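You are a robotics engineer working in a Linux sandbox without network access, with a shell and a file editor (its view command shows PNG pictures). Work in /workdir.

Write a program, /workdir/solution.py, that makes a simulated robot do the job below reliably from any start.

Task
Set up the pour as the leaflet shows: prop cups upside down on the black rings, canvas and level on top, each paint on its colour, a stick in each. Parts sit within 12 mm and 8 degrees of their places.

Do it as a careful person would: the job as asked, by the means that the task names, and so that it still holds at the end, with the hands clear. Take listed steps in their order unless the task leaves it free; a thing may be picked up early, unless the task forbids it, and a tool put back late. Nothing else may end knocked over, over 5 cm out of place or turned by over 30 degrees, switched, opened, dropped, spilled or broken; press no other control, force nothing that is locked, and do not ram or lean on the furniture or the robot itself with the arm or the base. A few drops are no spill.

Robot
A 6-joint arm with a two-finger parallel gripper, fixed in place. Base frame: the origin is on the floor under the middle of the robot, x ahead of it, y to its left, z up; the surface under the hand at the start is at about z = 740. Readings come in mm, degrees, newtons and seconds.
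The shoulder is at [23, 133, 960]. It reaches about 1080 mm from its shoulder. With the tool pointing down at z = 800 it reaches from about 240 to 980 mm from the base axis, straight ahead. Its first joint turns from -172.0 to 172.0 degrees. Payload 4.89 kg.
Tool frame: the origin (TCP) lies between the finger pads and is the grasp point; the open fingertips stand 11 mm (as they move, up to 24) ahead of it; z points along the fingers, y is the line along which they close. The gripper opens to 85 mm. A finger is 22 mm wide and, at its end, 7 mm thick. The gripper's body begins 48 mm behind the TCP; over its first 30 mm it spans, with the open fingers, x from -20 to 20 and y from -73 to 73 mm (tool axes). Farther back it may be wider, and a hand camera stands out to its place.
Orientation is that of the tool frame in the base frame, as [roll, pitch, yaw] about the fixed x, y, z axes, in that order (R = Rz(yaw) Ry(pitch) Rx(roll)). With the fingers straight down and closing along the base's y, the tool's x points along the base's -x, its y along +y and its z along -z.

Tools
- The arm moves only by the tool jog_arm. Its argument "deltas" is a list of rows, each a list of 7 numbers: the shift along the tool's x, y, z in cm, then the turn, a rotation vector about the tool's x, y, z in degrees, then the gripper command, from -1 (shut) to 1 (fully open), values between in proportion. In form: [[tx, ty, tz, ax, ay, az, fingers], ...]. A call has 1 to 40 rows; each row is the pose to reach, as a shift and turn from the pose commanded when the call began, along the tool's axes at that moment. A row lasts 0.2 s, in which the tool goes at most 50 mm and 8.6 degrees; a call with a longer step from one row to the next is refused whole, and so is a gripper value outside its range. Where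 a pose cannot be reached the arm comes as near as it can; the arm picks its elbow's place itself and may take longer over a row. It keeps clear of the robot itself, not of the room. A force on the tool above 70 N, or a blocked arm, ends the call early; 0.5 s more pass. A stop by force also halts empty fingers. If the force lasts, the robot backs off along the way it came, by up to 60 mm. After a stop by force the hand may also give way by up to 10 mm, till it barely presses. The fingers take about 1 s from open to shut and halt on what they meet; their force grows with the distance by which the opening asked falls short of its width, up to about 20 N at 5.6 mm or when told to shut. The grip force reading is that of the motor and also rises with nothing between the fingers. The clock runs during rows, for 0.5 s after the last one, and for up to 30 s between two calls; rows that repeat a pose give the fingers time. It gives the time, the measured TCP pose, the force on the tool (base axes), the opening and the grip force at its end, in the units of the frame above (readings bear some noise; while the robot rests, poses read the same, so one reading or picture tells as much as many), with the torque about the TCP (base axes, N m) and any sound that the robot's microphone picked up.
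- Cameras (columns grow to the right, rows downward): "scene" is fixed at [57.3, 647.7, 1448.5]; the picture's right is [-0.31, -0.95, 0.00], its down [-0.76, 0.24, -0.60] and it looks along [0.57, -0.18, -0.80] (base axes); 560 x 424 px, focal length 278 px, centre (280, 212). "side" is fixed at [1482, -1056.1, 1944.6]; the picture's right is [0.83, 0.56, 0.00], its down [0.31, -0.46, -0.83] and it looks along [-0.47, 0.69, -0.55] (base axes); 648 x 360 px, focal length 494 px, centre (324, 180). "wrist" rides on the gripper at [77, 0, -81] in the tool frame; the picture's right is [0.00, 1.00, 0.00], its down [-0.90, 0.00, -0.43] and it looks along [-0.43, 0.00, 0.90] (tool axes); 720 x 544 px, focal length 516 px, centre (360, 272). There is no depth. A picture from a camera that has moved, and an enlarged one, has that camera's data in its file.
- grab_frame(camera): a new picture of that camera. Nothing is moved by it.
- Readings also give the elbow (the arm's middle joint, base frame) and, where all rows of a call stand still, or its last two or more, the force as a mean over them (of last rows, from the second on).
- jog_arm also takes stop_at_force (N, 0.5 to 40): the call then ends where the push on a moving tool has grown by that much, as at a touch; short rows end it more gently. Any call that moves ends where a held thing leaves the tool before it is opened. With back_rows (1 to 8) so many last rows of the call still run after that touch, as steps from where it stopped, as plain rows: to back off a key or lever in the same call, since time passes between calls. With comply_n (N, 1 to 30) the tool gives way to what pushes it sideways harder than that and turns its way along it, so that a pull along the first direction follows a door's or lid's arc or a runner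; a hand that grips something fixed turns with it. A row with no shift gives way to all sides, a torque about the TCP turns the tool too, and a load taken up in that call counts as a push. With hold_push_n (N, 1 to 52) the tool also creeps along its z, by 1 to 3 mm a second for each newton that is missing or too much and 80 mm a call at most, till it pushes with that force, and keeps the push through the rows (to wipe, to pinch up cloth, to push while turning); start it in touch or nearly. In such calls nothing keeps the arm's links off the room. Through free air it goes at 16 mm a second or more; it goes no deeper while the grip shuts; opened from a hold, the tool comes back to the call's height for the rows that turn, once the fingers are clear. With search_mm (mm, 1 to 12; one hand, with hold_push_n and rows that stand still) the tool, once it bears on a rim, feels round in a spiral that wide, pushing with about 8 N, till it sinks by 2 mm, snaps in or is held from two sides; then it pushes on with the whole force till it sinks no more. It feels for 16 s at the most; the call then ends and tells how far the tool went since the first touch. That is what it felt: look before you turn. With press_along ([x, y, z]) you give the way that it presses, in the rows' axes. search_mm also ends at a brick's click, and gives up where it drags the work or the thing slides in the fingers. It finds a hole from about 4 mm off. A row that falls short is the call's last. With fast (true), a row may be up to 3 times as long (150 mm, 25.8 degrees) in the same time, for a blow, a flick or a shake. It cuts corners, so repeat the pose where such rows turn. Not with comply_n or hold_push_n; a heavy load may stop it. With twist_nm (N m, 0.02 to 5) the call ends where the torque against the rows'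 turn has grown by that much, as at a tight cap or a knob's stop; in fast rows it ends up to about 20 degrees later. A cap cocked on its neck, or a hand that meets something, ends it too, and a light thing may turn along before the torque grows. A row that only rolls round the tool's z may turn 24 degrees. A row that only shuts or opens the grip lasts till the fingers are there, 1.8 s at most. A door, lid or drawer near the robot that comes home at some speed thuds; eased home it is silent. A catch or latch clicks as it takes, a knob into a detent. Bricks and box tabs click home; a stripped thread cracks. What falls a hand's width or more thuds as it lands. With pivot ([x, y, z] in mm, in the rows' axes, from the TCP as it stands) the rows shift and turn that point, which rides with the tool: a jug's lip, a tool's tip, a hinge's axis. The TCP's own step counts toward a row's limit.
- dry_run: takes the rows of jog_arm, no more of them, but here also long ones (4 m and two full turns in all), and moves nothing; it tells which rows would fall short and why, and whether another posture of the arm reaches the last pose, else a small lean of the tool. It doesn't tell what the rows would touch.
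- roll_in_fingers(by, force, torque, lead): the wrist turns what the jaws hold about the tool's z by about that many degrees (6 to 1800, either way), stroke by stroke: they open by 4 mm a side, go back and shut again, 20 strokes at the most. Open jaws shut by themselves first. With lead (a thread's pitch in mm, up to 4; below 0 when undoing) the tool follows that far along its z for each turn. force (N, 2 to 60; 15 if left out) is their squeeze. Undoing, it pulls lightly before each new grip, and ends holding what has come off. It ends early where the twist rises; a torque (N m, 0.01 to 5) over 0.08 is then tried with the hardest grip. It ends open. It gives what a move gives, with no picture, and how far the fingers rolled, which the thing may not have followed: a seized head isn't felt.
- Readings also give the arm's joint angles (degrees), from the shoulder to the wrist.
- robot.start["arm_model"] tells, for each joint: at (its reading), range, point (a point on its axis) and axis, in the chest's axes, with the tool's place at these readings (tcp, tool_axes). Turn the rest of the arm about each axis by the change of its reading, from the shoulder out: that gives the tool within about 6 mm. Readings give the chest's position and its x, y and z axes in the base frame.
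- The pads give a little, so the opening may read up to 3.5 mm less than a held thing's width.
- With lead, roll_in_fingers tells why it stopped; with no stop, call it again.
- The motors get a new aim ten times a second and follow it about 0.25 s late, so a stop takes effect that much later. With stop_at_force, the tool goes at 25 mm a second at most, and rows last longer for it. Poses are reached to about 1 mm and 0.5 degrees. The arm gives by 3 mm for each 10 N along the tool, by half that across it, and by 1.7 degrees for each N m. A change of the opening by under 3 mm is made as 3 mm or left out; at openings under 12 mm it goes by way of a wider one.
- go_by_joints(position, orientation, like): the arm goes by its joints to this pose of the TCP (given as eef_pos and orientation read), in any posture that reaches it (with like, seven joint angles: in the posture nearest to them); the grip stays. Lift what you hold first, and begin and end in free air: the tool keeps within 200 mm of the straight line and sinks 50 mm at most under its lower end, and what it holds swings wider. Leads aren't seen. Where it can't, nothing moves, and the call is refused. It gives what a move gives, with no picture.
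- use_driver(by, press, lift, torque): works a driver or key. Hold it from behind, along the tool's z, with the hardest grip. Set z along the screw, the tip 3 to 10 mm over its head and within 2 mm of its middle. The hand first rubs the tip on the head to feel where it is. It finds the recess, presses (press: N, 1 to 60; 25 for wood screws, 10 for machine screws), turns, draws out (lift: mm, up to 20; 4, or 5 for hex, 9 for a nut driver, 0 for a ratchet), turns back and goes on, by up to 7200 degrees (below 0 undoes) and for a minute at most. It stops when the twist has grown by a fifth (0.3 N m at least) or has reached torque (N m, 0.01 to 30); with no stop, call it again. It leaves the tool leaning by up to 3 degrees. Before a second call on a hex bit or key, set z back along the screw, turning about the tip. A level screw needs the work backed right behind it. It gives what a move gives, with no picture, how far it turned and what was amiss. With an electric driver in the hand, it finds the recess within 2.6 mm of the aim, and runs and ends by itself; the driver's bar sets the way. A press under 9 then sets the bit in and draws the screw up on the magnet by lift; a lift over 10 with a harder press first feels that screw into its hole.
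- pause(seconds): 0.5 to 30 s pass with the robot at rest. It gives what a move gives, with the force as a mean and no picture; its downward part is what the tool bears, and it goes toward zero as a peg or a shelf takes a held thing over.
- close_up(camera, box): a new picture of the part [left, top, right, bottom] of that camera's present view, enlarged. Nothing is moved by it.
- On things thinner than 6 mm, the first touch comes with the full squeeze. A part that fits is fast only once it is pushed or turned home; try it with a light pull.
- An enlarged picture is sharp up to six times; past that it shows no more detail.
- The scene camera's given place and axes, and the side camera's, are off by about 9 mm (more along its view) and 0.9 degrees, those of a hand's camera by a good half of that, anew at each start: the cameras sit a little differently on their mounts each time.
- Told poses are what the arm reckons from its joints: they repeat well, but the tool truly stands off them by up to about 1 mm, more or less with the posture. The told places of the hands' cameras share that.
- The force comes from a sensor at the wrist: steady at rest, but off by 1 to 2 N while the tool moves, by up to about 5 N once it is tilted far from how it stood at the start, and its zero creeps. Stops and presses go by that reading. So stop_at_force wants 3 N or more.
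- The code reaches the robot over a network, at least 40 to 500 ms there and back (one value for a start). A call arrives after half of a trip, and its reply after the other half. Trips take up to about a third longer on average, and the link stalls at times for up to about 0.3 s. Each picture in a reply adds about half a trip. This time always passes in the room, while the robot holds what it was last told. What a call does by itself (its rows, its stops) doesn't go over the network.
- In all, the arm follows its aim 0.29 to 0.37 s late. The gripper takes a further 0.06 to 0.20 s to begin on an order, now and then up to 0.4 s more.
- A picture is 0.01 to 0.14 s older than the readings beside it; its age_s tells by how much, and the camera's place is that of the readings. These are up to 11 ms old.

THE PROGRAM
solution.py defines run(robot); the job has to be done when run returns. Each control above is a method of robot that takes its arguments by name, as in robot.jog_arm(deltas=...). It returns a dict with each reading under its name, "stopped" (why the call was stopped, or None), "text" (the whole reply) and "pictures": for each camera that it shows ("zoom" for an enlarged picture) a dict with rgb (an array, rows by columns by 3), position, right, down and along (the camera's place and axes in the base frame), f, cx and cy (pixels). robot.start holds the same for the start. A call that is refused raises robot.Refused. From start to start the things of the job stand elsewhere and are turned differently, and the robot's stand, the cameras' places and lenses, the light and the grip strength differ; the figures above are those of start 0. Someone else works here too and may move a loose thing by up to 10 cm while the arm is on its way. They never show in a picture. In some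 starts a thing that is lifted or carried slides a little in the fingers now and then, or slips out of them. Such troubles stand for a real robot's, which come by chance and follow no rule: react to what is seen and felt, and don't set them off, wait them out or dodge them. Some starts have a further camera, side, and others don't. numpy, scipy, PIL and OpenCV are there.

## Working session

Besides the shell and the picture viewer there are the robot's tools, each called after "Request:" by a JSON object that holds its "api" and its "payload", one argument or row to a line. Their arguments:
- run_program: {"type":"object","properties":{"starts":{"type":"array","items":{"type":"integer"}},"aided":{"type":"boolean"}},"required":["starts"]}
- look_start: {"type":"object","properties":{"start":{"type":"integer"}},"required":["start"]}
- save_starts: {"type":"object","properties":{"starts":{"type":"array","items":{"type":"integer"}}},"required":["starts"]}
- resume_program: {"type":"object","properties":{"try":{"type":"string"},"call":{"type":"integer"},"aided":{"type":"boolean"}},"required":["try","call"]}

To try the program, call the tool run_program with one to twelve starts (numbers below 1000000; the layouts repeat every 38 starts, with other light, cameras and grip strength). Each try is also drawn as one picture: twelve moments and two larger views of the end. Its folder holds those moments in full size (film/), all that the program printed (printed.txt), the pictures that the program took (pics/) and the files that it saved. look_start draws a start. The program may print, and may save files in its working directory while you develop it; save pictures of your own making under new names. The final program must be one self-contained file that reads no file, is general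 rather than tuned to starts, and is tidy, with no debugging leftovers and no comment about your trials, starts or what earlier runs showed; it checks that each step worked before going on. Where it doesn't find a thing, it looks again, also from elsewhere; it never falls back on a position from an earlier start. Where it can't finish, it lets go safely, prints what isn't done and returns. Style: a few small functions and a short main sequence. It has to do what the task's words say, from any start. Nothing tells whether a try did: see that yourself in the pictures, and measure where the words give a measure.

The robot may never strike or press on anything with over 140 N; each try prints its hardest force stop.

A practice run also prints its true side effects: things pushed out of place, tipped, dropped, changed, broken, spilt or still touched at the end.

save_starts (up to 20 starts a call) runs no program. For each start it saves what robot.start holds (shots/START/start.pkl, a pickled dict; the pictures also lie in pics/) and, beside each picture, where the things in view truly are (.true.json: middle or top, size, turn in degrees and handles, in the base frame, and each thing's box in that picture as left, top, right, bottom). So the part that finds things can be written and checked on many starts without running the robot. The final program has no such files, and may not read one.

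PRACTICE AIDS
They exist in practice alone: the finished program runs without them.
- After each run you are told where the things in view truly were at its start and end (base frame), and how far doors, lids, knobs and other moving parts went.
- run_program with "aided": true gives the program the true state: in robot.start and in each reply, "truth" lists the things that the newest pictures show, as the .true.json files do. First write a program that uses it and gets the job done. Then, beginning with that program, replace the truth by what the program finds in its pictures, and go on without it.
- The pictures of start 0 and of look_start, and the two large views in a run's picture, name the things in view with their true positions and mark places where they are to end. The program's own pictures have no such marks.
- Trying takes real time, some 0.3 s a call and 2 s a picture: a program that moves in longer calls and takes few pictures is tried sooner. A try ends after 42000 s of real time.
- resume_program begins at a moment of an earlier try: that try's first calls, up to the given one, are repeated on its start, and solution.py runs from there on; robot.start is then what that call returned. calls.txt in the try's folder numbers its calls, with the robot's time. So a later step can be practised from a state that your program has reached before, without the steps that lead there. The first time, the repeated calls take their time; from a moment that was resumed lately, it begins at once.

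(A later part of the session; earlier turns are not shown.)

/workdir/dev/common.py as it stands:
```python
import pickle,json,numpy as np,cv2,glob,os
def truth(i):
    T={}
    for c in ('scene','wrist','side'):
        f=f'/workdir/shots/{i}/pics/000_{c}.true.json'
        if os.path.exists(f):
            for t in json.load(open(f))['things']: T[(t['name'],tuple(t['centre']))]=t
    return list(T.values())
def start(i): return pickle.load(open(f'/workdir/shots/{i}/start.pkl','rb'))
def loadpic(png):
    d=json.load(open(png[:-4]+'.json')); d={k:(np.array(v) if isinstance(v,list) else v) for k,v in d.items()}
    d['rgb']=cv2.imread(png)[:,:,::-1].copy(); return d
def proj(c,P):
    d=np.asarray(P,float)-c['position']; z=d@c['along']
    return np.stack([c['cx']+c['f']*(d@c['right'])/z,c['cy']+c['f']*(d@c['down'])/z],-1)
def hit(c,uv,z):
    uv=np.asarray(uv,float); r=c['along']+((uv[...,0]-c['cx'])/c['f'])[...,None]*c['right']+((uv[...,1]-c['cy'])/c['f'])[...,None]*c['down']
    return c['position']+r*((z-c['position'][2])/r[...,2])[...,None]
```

Request:
{"api": "run_program", "payload": {
  "starts": [241,215,216,217,218,219,220,221,222,223,224,225],
  "aided": false
}}

```text
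start 241: the program ran to its end; ended at 811 s after 338 calls; force stops 0; side effects: none; picture: runs/056_start241/film.png
truly, at the start (base frame, mm): marked pouring tray middle [477.0, 470.0, 746.0], turned 146.0 degrees; empty prop cup middle [263.0, 681.0, 768.0], turned -52.0 degrees; empty prop cup middle [181.0, 751.0, 768.0], turned -39.0 degrees; empty prop cup middle [353.0, 758.0, 768.0], turned -33.0 degrees; empty prop cup middle [252.0, 820.0, 768.0], turned -21.0 degrees; oblong blank canvas middle [98.0, 617.0, 788.0], turned -34.0 degrees; pocket level middle [815.0, 306.0, 754.0], turned -106.0 degrees; pink banded cup middle [490.0, 134.0, 768.0], turned 108.0 degrees; short stir stick middle [694.0, 282.0, 803.0], turned -45.0 degrees; blue banded cup middle [776.0, 50.0, 768.0], turned -100.0 degrees; short stir stick middle [722.0, 253.0, 803.0], turned -45.0 degrees; purple banded cup middle [592.0, 190.0, 768.0], turned -43.0 degrees; teal banded cup middle [900.0, 271.0, 768.0], turned 149.0 degrees; canvas rest block middle [98.0, 617.0, 760.0], turned -34.0 degrees
truly, at the end (base frame, mm): marked pouring tray middle [477.0, 470.0, 746.0], turned 146.0 degrees; empty prop cup middle [446.0, 423.0, 772.0], turned -67.0 degrees; empty prop cup middle [509.0, 517.0, 772.0], turned -61.0 degrees; empty prop cup middle [584.0, 329.0, 772.0], turned -65.0 degrees; empty prop cup middle [649.0, 425.0, 772.0], turned -59.0 degrees; oblong blank canvas middle [549.0, 424.0, 809.0], turned -33.0 degrees; pocket level middle [548.0, 422.0, 831.0], turned 146.0 degrees; pink banded cup middle [377.0, 477.0, 772.0], turned 152.0 degrees; short stir stick middle [425.0, 547.0, 794.0], turned -121.0 degrees; blue banded cup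 middle [310.0, 521.0, 772.0], turned -2.0 degrees; short stir stick middle [357.0, 593.0, 795.0], turned -124.0 degrees; purple banded cup middle [435.0, 562.0, 772.0], turned -5.0 degrees; short stir stick middle [367.0, 461.0, 795.0], turned -122.0 degrees; teal banded cup middle [368.0, 607.0, 772.0], turned -129.0 degrees; short stir stick middle [300.0, 506.0, 795.0], turned -123.0 degrees; canvas rest block middle [97.0, 618.0, 760.0], turned -34.0 degrees
The pour is set up.

start 215: the program ran to its end; ended at 849 s after 383 calls; force stops 0; side effects: none; picture: runs/056_start215/film.png
truly, at the start (base frame, mm): marked pouring tray middle [409.0, 458.0, 746.0], turned -38.0 degrees; empty prop cup middle [233.0, 696.0, 768.0], turned -51.0 degrees; empty prop cup middle [169.0, 753.0, 768.0], turned -57.0 degrees; empty prop cup middle [278.0, 771.0, 768.0], turned -28.0 degrees; empty prop cup middle [218.0, 864.0, 768.0], turned -46.0 degrees; oblong blank canvas middle [122.0, 589.0, 788.0], turned -52.0 degrees; pocket level middle [769.0, 444.0, 754.0], turned -113.0 degrees; pink banded cup middle [508.0, 120.0, 768.0], turned -46.0 degrees; blue banded cup middle [641.0, 123.0, 768.0], turned -98.0 degrees; short stir stick middle [678.0, 273.0, 803.0], turned -45.0 degrees; purple banded cup middle [785.0, 317.0, 768.0], turned -42.0 degrees; short stir stick middle [704.0, 247.0, 803.0], turned 135.0 degrees; teal banded cup middle [803.0, 110.0, 768.0], turned -103.0 degrees; short stir stick middle [732.0, 219.0, 803.0], turned 135.0 degrees; stick holder middle [691.0, 260.0, 758.0], turned -45.0 degrees
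truly, at the end (base frame, mm): marked pouring tray middle [409.0, 458.0, 746.0], turned -38.0 degrees; empty prop cup middle [241.0, 518.0, 772.0], turned -44.0 degrees; empty prop cup middle [314.0, 608.0, 772.0], turned -54.0 degrees; empty prop cup middle [372.0, 415.0, 772.0], turned -44.0 degrees; empty prop cup middle [444.0, 505.0, 772.0], turned -69.0 degrees; oblong blank canvas middle [345.0, 511.0, 809.0], turned -38.0 degrees; pocket level middle [340.0, 511.0, 831.0], turned -38.0 degrees; pink banded cup middle [508.0, 446.0, 772.0], turned -16.0 degrees; short stir stick middle [456.0, 379.0, 795.0], turned 53.0 degrees; blue banded cup middle [572.0, 395.0, 772.0], turned -105.0 degrees; short stir stick middle [518.0, 328.0, 795.0], turned 51.0 degrees; purple banded cup middle [445.0, 365.0, 772.0], turned -36.0 degrees; short stir stick middle [518.0, 462.0, 795.0], turned 54.0 degrees; teal banded cup middle [507.0, 314.0, 772.0], turned -110.0 degrees; short stir stick middle [582.0, 410.0, 795.0], turned 53.0 degrees; stick holder middle [693.0, 258.0, 758.0], turned -45.0 degrees
The pour is set up.

start 216: the program ran to its end; ended at 784 s after 339 calls; force stops 0; side effects: none; picture: runs/056_start216/film.png
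truly, at the start (base frame, mm): marked pouring tray middle [443.0, 352.0, 746.0], turned -44.0 degrees; empty prop cup middle [436.0, 642.0, 768.0], turned -27.0 degrees; empty prop cup middle [240.0, 702.0, 768.0], turned -51.0 degrees; empty prop cup middle [400.0, 734.0, 768.0], turned -23.0 degrees; empty prop cup middle [287.0, 805.0, 768.0], turned -68.0 degrees; oblong blank canvas middle [138.0, 606.0, 788.0], turned -51.0 degrees; pocket level middle [591.0, 522.0, 754.0], turned 105.0 degrees; pink banded cup middle [685.0, -32.0, 768.0], turned -120.0 degrees; short stir stick middle [685.0, 221.0, 803.0], turned -34.0 degrees; blue banded cup middle [595.0, 63.0, 768.0], turned -176.0 degrees; short stir stick middle [718.0, 199.0, 803.0], turned -34.0 degrees; purple banded cup middle [691.0, 382.0, 768.0], turned -113.0 degrees; short stir stick middle [749.0, 179.0, 803.0], turned 146.0 degrees; teal banded cup middle [875.0, 90.0, 768.0], turned -159.0 degrees; stick holder middle [733.0, 189.0, 758.0], turned -34.0 degrees
truly, at the end (base frame, mm): marked pouring tray middle [443.0, 352.0, 746.0], turned -44.0 degrees; empty prop cup middle [361.0, 510.0, 772.0], turned -26.0 degrees; empty prop cup middle [282.0, 427.0, 772.0], turned -66.0 degrees; empty prop cup middle [402.0, 312.0, 772.0], turned -45.0 degrees; empty prop cup middle [481.0, 395.0, 772.0], turned -99.0 degrees; oblong blank canvas middle [384.0, 407.0, 809.0], turned -43.0 degrees; pocket level middle [381.0, 412.0, 831.0], turned 136.0 degrees; pink banded cup middle [540.0, 330.0, 772.0], turned -83.0 degrees; short stir stick middle [480.0, 268.0, 795.0], turned 47.0 degrees; blue banded cup middle [598.0, 276.0, 772.0], turned 180.0 degrees; short stir stick middle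 [538.0, 214.0, 795.0], turned 46.0 degrees; purple banded cup middle [468.0, 255.0, 772.0], turned -106.0 degrees; short stir stick middle [551.0, 344.0, 795.0], turned 49.0 degrees; teal banded cup middle [526.0, 201.0, 772.0], turned -166.0 degrees; short stir stick middle [611.0, 290.0, 795.0], turned 45.0 degrees; stick holder middle [729.0, 192.0, 758.0], turned -34.0 degrees
The pour is set up.

start 217: the program did not end by itself; ended at 74 s after 26 calls; force stops 0; side effects: none; picture: runs/056_start217/film.png
truly, at the start (base frame, mm): marked pouring tray middle [552.0, 418.0, 746.0], turned -40.0 degrees; empty prop cup middle [409.0, 653.0, 768.0], turned -56.0 degrees; empty prop cup middle [338.0, 742.0, 768.0], turned -42.0 degrees; empty prop cup middle [479.0, 747.0, 768.0], turned -72.0 degrees; empty prop cup middle [583.0, 802.0, 768.0], turned -39.0 degrees; oblong blank canvas middle [278.0, 579.0, 788.0], turned -58.0 degrees; pocket level middle [574.0, 696.0, 754.0], turned -42.0 degrees; pink banded cup middle [740.0, 62.0, 768.0], turned 164.0 degrees; short stir stick middle [911.0, 306.0, 803.0], turned -70.0 degrees; blue banded cup middle [677.0, 160.0, 768.0], turned -59.0 degrees; short stir stick middle [924.0, 269.0, 803.0], turned -70.0 degrees; purple banded cup middle [855.0, 32.0, 768.0], turned 7.0 degrees; short stir stick middle [937.0, 234.0, 803.0], turned 110.0 degrees; teal banded cup middle [783.0, 235.0, 768.0], turned -69.0 degrees; short stir stick middle [950.0, 197.0, 803.0], turned 110.0 degrees
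truly, at the end (base frame, mm): marked pouring tray middle [552.0, 418.0, 746.0], turned -40.0 degrees; empty prop cup middle [409.0, 653.0, 768.0], turned -56.0 degrees; empty prop cup middle [338.0, 742.0, 768.0], turned -42.0 degrees; empty prop cup middle [479.0, 747.0, 768.0], turned -72.0 degrees; empty prop cup middle [583.0, 802.0, 768.0], turned -39.0 degrees; oblong blank canvas middle [278.0, 579.0, 788.0], turned -58.0 degrees; pocket level middle [574.0, 696.0, 754.0], turned -42.0 degrees; pink banded cup middle [740.0, 62.0, 768.0], turned 164.0 degrees; blue banded cup middle [677.0, 160.0, 768.0], turned -59.0 degrees; short stir stick middle [924.0, 269.0, 803.0], turned -70.0 degrees; purple banded cup middle [855.0, 32.0, 768.0], turned 7.0 degrees; short stir stick middle [937.0, 234.0, 803.0], turned 110.0 degrees; teal banded cup middle [783.0, 235.0, 768.0], turned -69.0 degrees; short stir stick middle [950.0, 197.0, 803.0], turned 110.0 degrees

start 218: the program ran to its end; ended at 932 s after 377 calls; force stops 0; side effects: none; picture: runs/056_start218/film.png
truly, at the start (base frame, mm): marked pouring tray middle [564.0, 409.0, 746.0], turned 137.0 degrees; empty prop cup middle [406.0, 671.0, 768.0], turned -39.0 degrees; empty prop cup middle [318.0, 718.0, 768.0], turned -42.0 degrees; empty prop cup middle [607.0, 768.0, 768.0], turned -20.0 degrees; empty prop cup middle [455.0, 783.0, 768.0], turned -80.0 degrees; oblong blank canvas middle [271.0, 565.0, 788.0], turned -49.0 degrees; pocket level middle [752.0, 492.0, 754.0], turned -51.0 degrees; pink banded cup middle [811.0, 109.0, 768.0], turned -14.0 degrees; short stir stick middle [852.0, 311.0, 803.0], turned -43.0 degrees; blue banded cup middle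 [724.0, 149.0, 768.0], turned 121.0 degrees; short stir stick middle [881.0, 283.0, 803.0], turned -43.0 degrees; purple banded cup middle [897.0, 59.0, 768.0], turned 148.0 degrees; short stir stick middle [908.0, 258.0, 803.0], turned 137.0 degrees; teal banded cup middle [978.0, 126.0, 768.0], turned 26.0 degrees; short stir stick middle [937.0, 231.0, 803.0], turned 137.0 degrees; canvas rest block middle [271.0, 565.0, 760.0], turned -49.0 degrees
truly, at the end (base frame, mm): marked pouring tray middle [564.0, 409.0, 746.0], turned 137.0 degrees; empty prop cup middle [526.0, 366.0, 772.0], turned -55.0 degrees; empty prop cup middle [603.0, 450.0, 772.0], turned -64.0 degrees; empty prop cup middle [726.0, 337.0, 772.0], turned -42.0 degrees; empty prop cup middle [645.0, 253.0, 772.0], turned -143.0 degrees; oblong blank canvas middle [628.0, 351.0, 809.0], turned -43.0 degrees; pocket level middle [625.0, 350.0, 831.0], turned 137.0 degrees; pink banded cup middle [467.0, 430.0, 772.0], turned 22.0 degrees; short stir stick middle [523.0, 494.0, 795.0], turned -136.0 degrees; blue banded cup middle [406.0, 485.0, 772.0], turned -165.0 degrees; short stir stick middle [467.0, 547.0, 795.0], turned -134.0 degrees; purple banded cup middle [537.0, 506.0, 772.0], turned -175.0 degrees; short stir stick middle [455.0, 416.0, 795.0], turned -132.0 degrees; teal banded cup middle [479.0, 560.0, 772.0], turned 19.0 degrees; short stir stick middle [394.0, 472.0, 795.0], turned -134.0 degrees; canvas rest block middle [271.0, 565.0, 760.0], turned -49.0 degrees
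The pour is set up.

start 219: the program ran to its end; ended at 809 s after 338 calls; force stops 0; side effects: none; picture: runs/056_start219/film.png
truly, at the start (base frame, mm): marked pouring tray middle [438.0, 445.0, 746.0], turned -36.0 degrees; empty prop cup middle [311.0, 704.0, 768.0], turned -49.0 degrees; empty prop cup middle [221.0, 790.0, 768.0], turned -37.0 degrees; empty prop cup middle [378.0, 770.0, 768.0], turned -51.0 degrees; empty prop cup middle [265.0, 858.0, 768.0], turned -62.0 degrees; oblong blank canvas middle [187.0, 612.0, 788.0], turned -33.0 degrees; pocket level middle [870.0, 359.0, 754.0], turned 4.0 degrees; pink banded cup middle [681.0, 39.0, 768.0], turned 134.0 degrees; blue banded cup middle [642.0, 123.0, 768.0], turned -96.0 degrees; purple banded cup middle [772.0, 293.0, 768.0], turned 63.0 degrees; teal banded cup middle [790.0, 36.0, 768.0], turned -35.0 degrees; canvas rest block middle [187.0, 612.0, 760.0], turned -33.0 degrees
truly, at the end (base frame, mm): marked pouring tray middle [438.0, 445.0, 746.0], turned -36.0 degrees; empty prop cup middle [269.0, 498.0, 772.0], turned 3.0 degrees; empty prop cup middle [335.0, 590.0, 772.0], turned -89.0 degrees; empty prop cup middle [403.0, 399.0, 772.0], turned -65.0 degrees; empty prop cup middle [471.0, 493.0, 772.0], turned -82.0 degrees; oblong blank canvas middle [371.0, 494.0, 809.0], turned -35.0 degrees; pocket level middle [369.0, 495.0, 831.0], turned -36.0 degrees; pink banded cup middle [537.0, 437.0, 772.0], turned 165.0 degrees; short stir stick middle [488.0, 366.0, 795.0], turned 54.0 degrees; blue banded cup middle [603.0, 391.0, 772.0], turned -103.0 degrees; short stir stick middle [552.0, 321.0, 794.0], turned 55.0 degrees; purple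 banded cup middle [476.0, 352.0, 772.0], turned 92.0 degrees; short stir stick middle [548.0, 452.0, 795.0], turned 56.0 degrees; teal banded cup middle [541.0, 307.0, 772.0], turned -36.0 degrees; short stir stick middle [612.0, 406.0, 795.0], turned 57.0 degrees; stick holder middle [709.0, 230.0, 758.0], turned -50.0 degrees
The pour is set up.

start 220: the program ran to its end; ended at 785 s after 351 calls; force stops 0; side effects: none; picture: runs/056_start220/film.png
truly, at the start (base frame, mm): marked pouring tray middle [494.0, 327.0, 746.0], turned -46.0 degrees; empty prop cup middle [514.0, 594.0, 768.0], turned -41.0 degrees; empty prop cup middle [303.0, 635.0, 768.0], turned -55.0 degrees; empty prop cup middle [485.0, 682.0, 768.0], turned -68.0 degrees; empty prop cup middle [228.0, 705.0, 768.0], turned -32.0 degrees; oblong blank canvas middle [181.0, 565.0, 788.0], turned -48.0 degrees; pocket level middle [656.0, 445.0, 754.0], turned 116.0 degrees; pink banded cup middle [904.0, 66.0, 768.0], turned 0.0 degrees; short stir stick middle [679.0, 113.0, 803.0], turned -6.0 degrees; blue banded cup middle [611.0, 38.0, 768.0], turned 112.0 degrees; short stir stick middle [719.0, 108.0, 803.0], turned -6.0 degrees; purple banded cup middle [832.0, -71.0, 768.0], turned -156.0 degrees; short stir stick middle [756.0, 104.0, 803.0], turned 174.0 degrees; teal banded cup middle [787.0, 339.0, 768.0], turned -38.0 degrees; stick holder middle [738.0, 106.0, 758.0], turned -6.0 degrees
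truly, at the end (base frame, mm): marked pouring tray middle [494.0, 327.0, 746.0], turned -46.0 degrees; empty prop cup middle [452.0, 290.0, 772.0], turned -49.0 degrees; empty prop cup middle [335.0, 409.0, 772.0], turned -70.0 degrees; empty prop cup middle [533.0, 368.0, 772.0], turned -83.0 degrees; empty prop cup middle [418.0, 489.0, 772.0], turned -57.0 degrees; oblong blank canvas middle [438.0, 386.0, 809.0], turned -46.0 degrees; pocket level middle [435.0, 386.0, 831.0], turned -46.0 degrees; pink banded cup middle [590.0, 302.0, 772.0], turned 31.0 degrees; short stir stick middle [527.0, 243.0, 795.0], turned 45.0 degrees; blue banded cup middle [646.0, 244.0, 772.0], turned 106.0 degrees; short stir stick middle [583.0, 187.0, 794.0], turned 46.0 degrees; purple banded cup middle [515.0, 230.0, 772.0], turned -110.0 degrees; short stir stick middle [603.0, 315.0, 794.0], turned 45.0 degrees; teal banded cup middle [572.0, 172.0, 772.0], turned -67.0 degrees; short stir stick middle [659.0, 257.0, 794.0], turned 43.0 degrees; stick holder middle [740.0, 106.0, 758.0], turned -6.0 degrees
The pour is set up.

start 221: the program ran to its end; ended at 833 s after 350 calls; force stops 0; side effects: none; picture: runs/056_start221/film.png
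truly, at the start (base frame, mm): marked pouring tray middle [483.0, 556.0, 746.0], turned -55.0 degrees; empty prop cup middle [290.0, 765.0, 768.0], turned -47.0 degrees; empty prop cup middle [203.0, 851.0, 768.0], turned -43.0 degrees; empty prop cup middle [337.0, 822.0, 768.0], turned -47.0 degrees; empty prop cup middle [282.0, 921.0, 768.0], turned -23.0 degrees; oblong blank canvas middle [181.0, 678.0, 788.0], turned -40.0 degrees; pocket level middle [815.0, 540.0, 754.0], turned 113.0 degrees; pink banded cup middle [678.0, 286.0, 768.0], turned -58.0 degrees; short stir stick middle [717.0, 395.0, 803.0], turned -50.0 degrees; blue banded cup middle [592.0, 220.0, 768.0], turned 51.0 degrees; short stir stick middle [742.0, 364.0, 803.0], turned -50.0 degrees; purple banded cup middle [709.0, 141.0, 768.0], turned -85.0 degrees; short stir stick middle [766.0, 336.0, 803.0], turned 130.0 degrees; teal banded cup middle [915.0, 447.0, 768.0], turned -123.0 degrees; short stir stick middle [792.0, 305.0, 803.0], turned 130.0 degrees; canvas rest block middle [181.0, 678.0, 760.0], turned -40.0 degrees
truly, at the end (base frame, mm): marked pouring tray middle [483.0, 556.0, 746.0], turned -55.0 degrees; empty prop cup middle [340.0, 660.0, 772.0], turned -84.0 degrees; empty prop cup middle [433.0, 726.0, 772.0], turned -58.0 degrees; empty prop cup middle [436.0, 525.0, 772.0], turned -63.0 degrees; empty prop cup middle [528.0, 590.0, 772.0], turned -55.0 degrees; oblong blank canvas middle [436.0, 626.0, 809.0], turned -54.0 degrees; pocket level middle [434.0, 626.0, 831.0], turned 125.0 degrees; pink banded cup middle [575.0, 516.0, 772.0], turned -50.0 degrees; short stir stick middle [504.0, 467.0, 795.0], turned 34.0 degrees; blue banded cup middle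 [621.0, 450.0, 772.0], turned 106.0 degrees; short stir stick middle [552.0, 400.0, 795.0], turned 36.0 degrees; purple banded cup middle [490.0, 456.0, 772.0], turned -56.0 degrees; short stir stick middle [589.0, 527.0, 794.0], turned 35.0 degrees; teal banded cup middle [537.0, 390.0, 772.0], turned -71.0 degrees; short stir stick middle [635.0, 461.0, 795.0], turned 36.0 degrees; stick holder middle [754.0, 351.0, 758.0], turned -50.0 degrees
The pour is set up.

start 222: the program ran to its end; ended at 790 s after 338 calls; force stops 0; side effects: none; picture: runs/056_start222/film.png
truly, at the start (base frame, mm): marked pouring tray middle [399.0, 459.0, 746.0], turned -45.0 degrees; empty prop cup middle [263.0, 755.0, 768.0], turned -51.0 degrees; empty prop cup middle [158.0, 808.0, 768.0], turned -44.0 degrees; empty prop cup middle [399.0, 744.0, 768.0], turned -22.0 degrees; empty prop cup middle [348.0, 846.0, 768.0], turned -55.0 degrees; oblong blank canvas middle [119.0, 658.0, 788.0], turned -52.0 degrees; pocket level middle [538.0, 627.0, 754.0], turned -165.0 degrees; pink banded cup middle [835.0, 272.0, 768.0], turned 170.0 degrees; short stir stick middle [665.0, 234.0, 803.0], turned -48.0 degrees; blue banded cup middle [606.0, 294.0, 768.0], turned -124.0 degrees; short stir stick middle [692.0, 205.0, 803.0], turned -48.0 degrees; purple banded cup middle [667.0, 517.0, 768.0], turned -76.0 degrees; short stir stick middle [716.0, 177.0, 803.0], turned 132.0 degrees; teal banded cup middle [787.0, 393.0, 768.0], turned -93.0 degrees; short stir stick middle [743.0, 148.0, 803.0], turned 132.0 degrees; stick holder middle [704.0, 191.0, 758.0], turned -48.0 degrees
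truly, at the end (base frame, mm): marked pouring tray middle [399.0, 459.0, 746.0], turned -45.0 degrees; empty prop cup middle [240.0, 540.0, 772.0], turned -59.0 degrees; empty prop cup middle [322.0, 621.0, 772.0], turned -43.0 degrees; empty prop cup middle [357.0, 422.0, 772.0], turned -35.0 degrees; empty prop cup middle [438.0, 501.0, 772.0], turned -78.0 degrees; oblong blank canvas middle [341.0, 518.0, 809.0], turned -45.0 degrees; pocket level middle [338.0, 522.0, 831.0], turned -45.0 degrees; pink banded cup middle [497.0, 436.0, 772.0], turned -167.0 degrees; short stir stick middle [435.0, 376.0, 795.0], turned 45.0 degrees; blue banded cup middle [553.0, 379.0, 772.0], turned -138.0 degrees; short stir stick middle [491.0, 318.0, 794.0], turned 44.0 degrees; purple banded cup middle [422.0, 363.0, 772.0], turned -77.0 degrees; short stir stick middle [509.0, 449.0, 795.0], turned 46.0 degrees; teal banded cup middle [478.0, 306.0, 772.0], turned -124.0 degrees; short stir stick middle [566.0, 392.0, 795.0], turned 44.0 degrees; stick holder middle [703.0, 192.0, 758.0], turned -48.0 degrees
The pour is set up.

start 223: the program ran to its end; ended at 811 s after 357 calls; force stops 0; side effects: none; picture: runs/056_start223/film.png
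truly, at the start (base frame, mm): marked pouring tray middle [565.0, 571.0, 746.0], turned -44.0 degrees; empty prop cup middle [373.0, 759.0, 768.0], turned -42.0 degrees; empty prop cup middle [318.0, 818.0, 768.0], turned -75.0 degrees; empty prop cup middle [466.0, 865.0, 768.0], turned -56.0 degrees; empty prop cup middle [416.0, 953.0, 768.0], turned -62.0 degrees; oblong blank canvas middle [234.0, 701.0, 788.0], turned -45.0 degrees; pocket level middle [857.0, 455.0, 754.0], turned -44.0 degrees; pink banded cup middle [791.0, 94.0, 768.0], turned 131.0 degrees; blue banded cup middle [692.0, 123.0, 768.0], turned -164.0 degrees; purple banded cup middle [721.0, 318.0, 768.0], turned 33.0 degrees; teal banded cup middle [618.0, 256.0, 768.0], turned 111.0 degrees; short stir stick middle [890.0, 286.0, 803.0], turned 121.0 degrees
truly, at the end (base frame, mm): marked pouring tray middle [565.0, 571.0, 746.0], turned -44.0 degrees; empty prop cup middle [404.0, 646.0, 772.0], turned -79.0 degrees; empty prop cup middle [483.0, 728.0, 772.0], turned -91.0 degrees; empty prop cup middle [524.0, 530.0, 772.0], turned -71.0 degrees; empty prop cup middle [605.0, 616.0, 772.0], turned -77.0 degrees; oblong blank canvas middle [506.0, 630.0, 809.0], turned -44.0 degrees; pocket level middle [503.0, 631.0, 831.0], turned 136.0 degrees; pink banded cup middle [662.0, 549.0, 772.0], turned 170.0 degrees; short stir stick middle [603.0, 487.0, 795.0], turned 46.0 degrees; blue banded cup middle [719.0, 494.0, 772.0], turned -179.0 degrees; short stir stick middle [661.0, 431.0, 795.0], turned 44.0 degrees; purple banded cup middle [590.0, 474.0, 772.0], turned 48.0 degrees; short stir stick middle [674.0, 561.0, 795.0], turned 45.0 degrees; teal banded cup middle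 [648.0, 419.0, 772.0], turned 88.0 degrees; short stir stick middle [732.0, 506.0, 795.0], turned 45.0 degrees; stick holder middle [863.0, 329.0, 758.0], turned -59.0 degrees
The pour is set up.

start 224: the program ran to its end; ended at 745 s after 341 calls; force stops 0; side effects: none; picture: runs/056_start224/film.png
truly, at the start (base frame, mm): marked pouring tray middle [485.0, 518.0, 746.0], turned -46.0 degrees; empty prop cup middle [512.0, 791.0, 768.0], turned -46.0 degrees; empty prop cup middle [280.0, 870.0, 768.0], turned -52.0 degrees; empty prop cup middle [588.0, 821.0, 768.0], turned -44.0 degrees; empty prop cup middle [413.0, 826.0, 768.0], turned -44.0 degrees; oblong blank canvas middle [235.0, 681.0, 788.0], turned -67.0 degrees; pocket level middle [643.0, 629.0, 754.0], turned -149.0 degrees; pink banded cup middle [645.0, 248.0, 768.0], turned -67.0 degrees; blue banded cup middle [873.0, 463.0, 768.0], turned 140.0 degrees; purple banded cup middle [881.0, 346.0, 768.0], turned -63.0 degrees; teal banded cup middle [747.0, 116.0, 768.0], turned -167.0 degrees; canvas rest block middle [235.0, 681.0, 760.0], turned -67.0 degrees
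truly, at the end (base frame, mm): marked pouring tray middle [485.0, 518.0, 746.0], turned -46.0 degrees; empty prop cup middle [443.0, 481.0, 772.0], turned -55.0 degrees; empty prop cup middle [327.0, 599.0, 772.0], turned -9.0 degrees; empty prop cup middle [526.0, 560.0, 772.0], turned -53.0 degrees; empty prop cup middle [411.0, 679.0, 772.0], turned -45.0 degrees; oblong blank canvas middle [429.0, 578.0, 809.0], turned -45.0 degrees; pocket level middle [423.0, 582.0, 831.0], turned -46.0 degrees; pink banded cup middle [581.0, 494.0, 772.0], turned -44.0 degrees; short stir stick middle [520.0, 433.0, 795.0], turned 42.0 degrees; blue banded cup middle [638.0, 435.0, 772.0], turned 109.0 degrees; short stir stick middle [575.0, 375.0, 795.0], turned 45.0 degrees; purple banded cup middle [507.0, 421.0, 772.0], turned -39.0 degrees; short stir stick middle [594.0, 507.0, 794.0], turned 44.0 degrees; teal banded cup middle [562.0, 362.0, 772.0], turned 179.0 degrees; short stir stick middle [651.0, 447.0, 794.0], turned 42.0 degrees; stick holder middle [735.0, 304.0, 758.0], turned -47.0 degrees
The pour is set up.

start 225: the program ran to its end; ended at 1245 s after 459 calls; force stops 0; side effects: pour stick2 on the floor; picture: runs/056_start225/film.png
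truly, at the start (base frame, mm): marked pouring tray middle [558.0, 368.0, 746.0], turned -44.0 degrees; empty prop cup middle [577.0, 631.0, 768.0], turned -32.0 degrees; empty prop cup middle [397.0, 657.0, 768.0], turned -28.0 degrees; empty prop cup middle [520.0, 723.0, 768.0], turned -49.0 degrees; empty prop cup middle [537.0, 818.0, 768.0], turned -24.0 degrees; oblong blank canvas middle [282.0, 581.0, 788.0], turned -49.0 degrees; pocket level middle [806.0, 374.0, 754.0], turned -69.0 degrees; pink banded cup middle [1008.0, 45.0, 768.0], turned 40.0 degrees; short stir stick middle [875.0, 209.0, 803.0], turned -42.0 degrees; blue banded cup middle [926.0, -20.0, 768.0], turned 139.0 degrees; purple banded cup middle [1067.0, 214.0, 768.0], turned -174.0 degrees; short stir stick middle [933.0, 158.0, 803.0], turned 138.0 degrees; teal banded cup middle [783.0, 107.0, 768.0], turned 98.0 degrees; canvas rest block middle [282.0, 581.0, 760.0], turned -49.0 degrees
truly, at the end (base frame, mm): marked pouring tray middle [558.0, 368.0, 746.0], turned -44.0 degrees; empty prop cup middle [477.0, 526.0, 772.0], turned -31.0 degrees; empty prop cup middle [398.0, 443.0, 772.0], turned -35.0 degrees; empty prop cup middle [517.0, 328.0, 772.0], turned -64.0 degrees; empty prop cup middle [597.0, 410.0, 772.0], turned -39.0 degrees; oblong blank canvas middle [499.0, 427.0, 809.0], turned -45.0 degrees; pocket level middle [499.0, 423.0, 831.0], turned 136.0 degrees; pink banded cup middle [655.0, 347.0, 772.0], turned 107.0 degrees; short stir stick middle [596.0, 283.0, 795.0], turned 46.0 degrees; blue banded cup middle [714.0, 290.0, 772.0], turned 139.0 degrees; short stir stick middle [394.0, -76.0, 1.0], turned -119.0 degrees; purple banded cup middle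 [583.0, 271.0, 772.0], turned -115.0 degrees; short stir stick middle [936.0, 155.0, 803.0], turned 138.0 degrees; teal banded cup middle [641.0, 215.0, 772.0], turned 93.0 degrees; short stir stick middle [966.0, 128.0, 803.0], turned 139.0 degrees; stick holder middle [922.0, 167.0, 758.0], turned -42.0 degrees
Stopped because a stick does not stay in its cup. Not done: a stick in each paint; last look.
```

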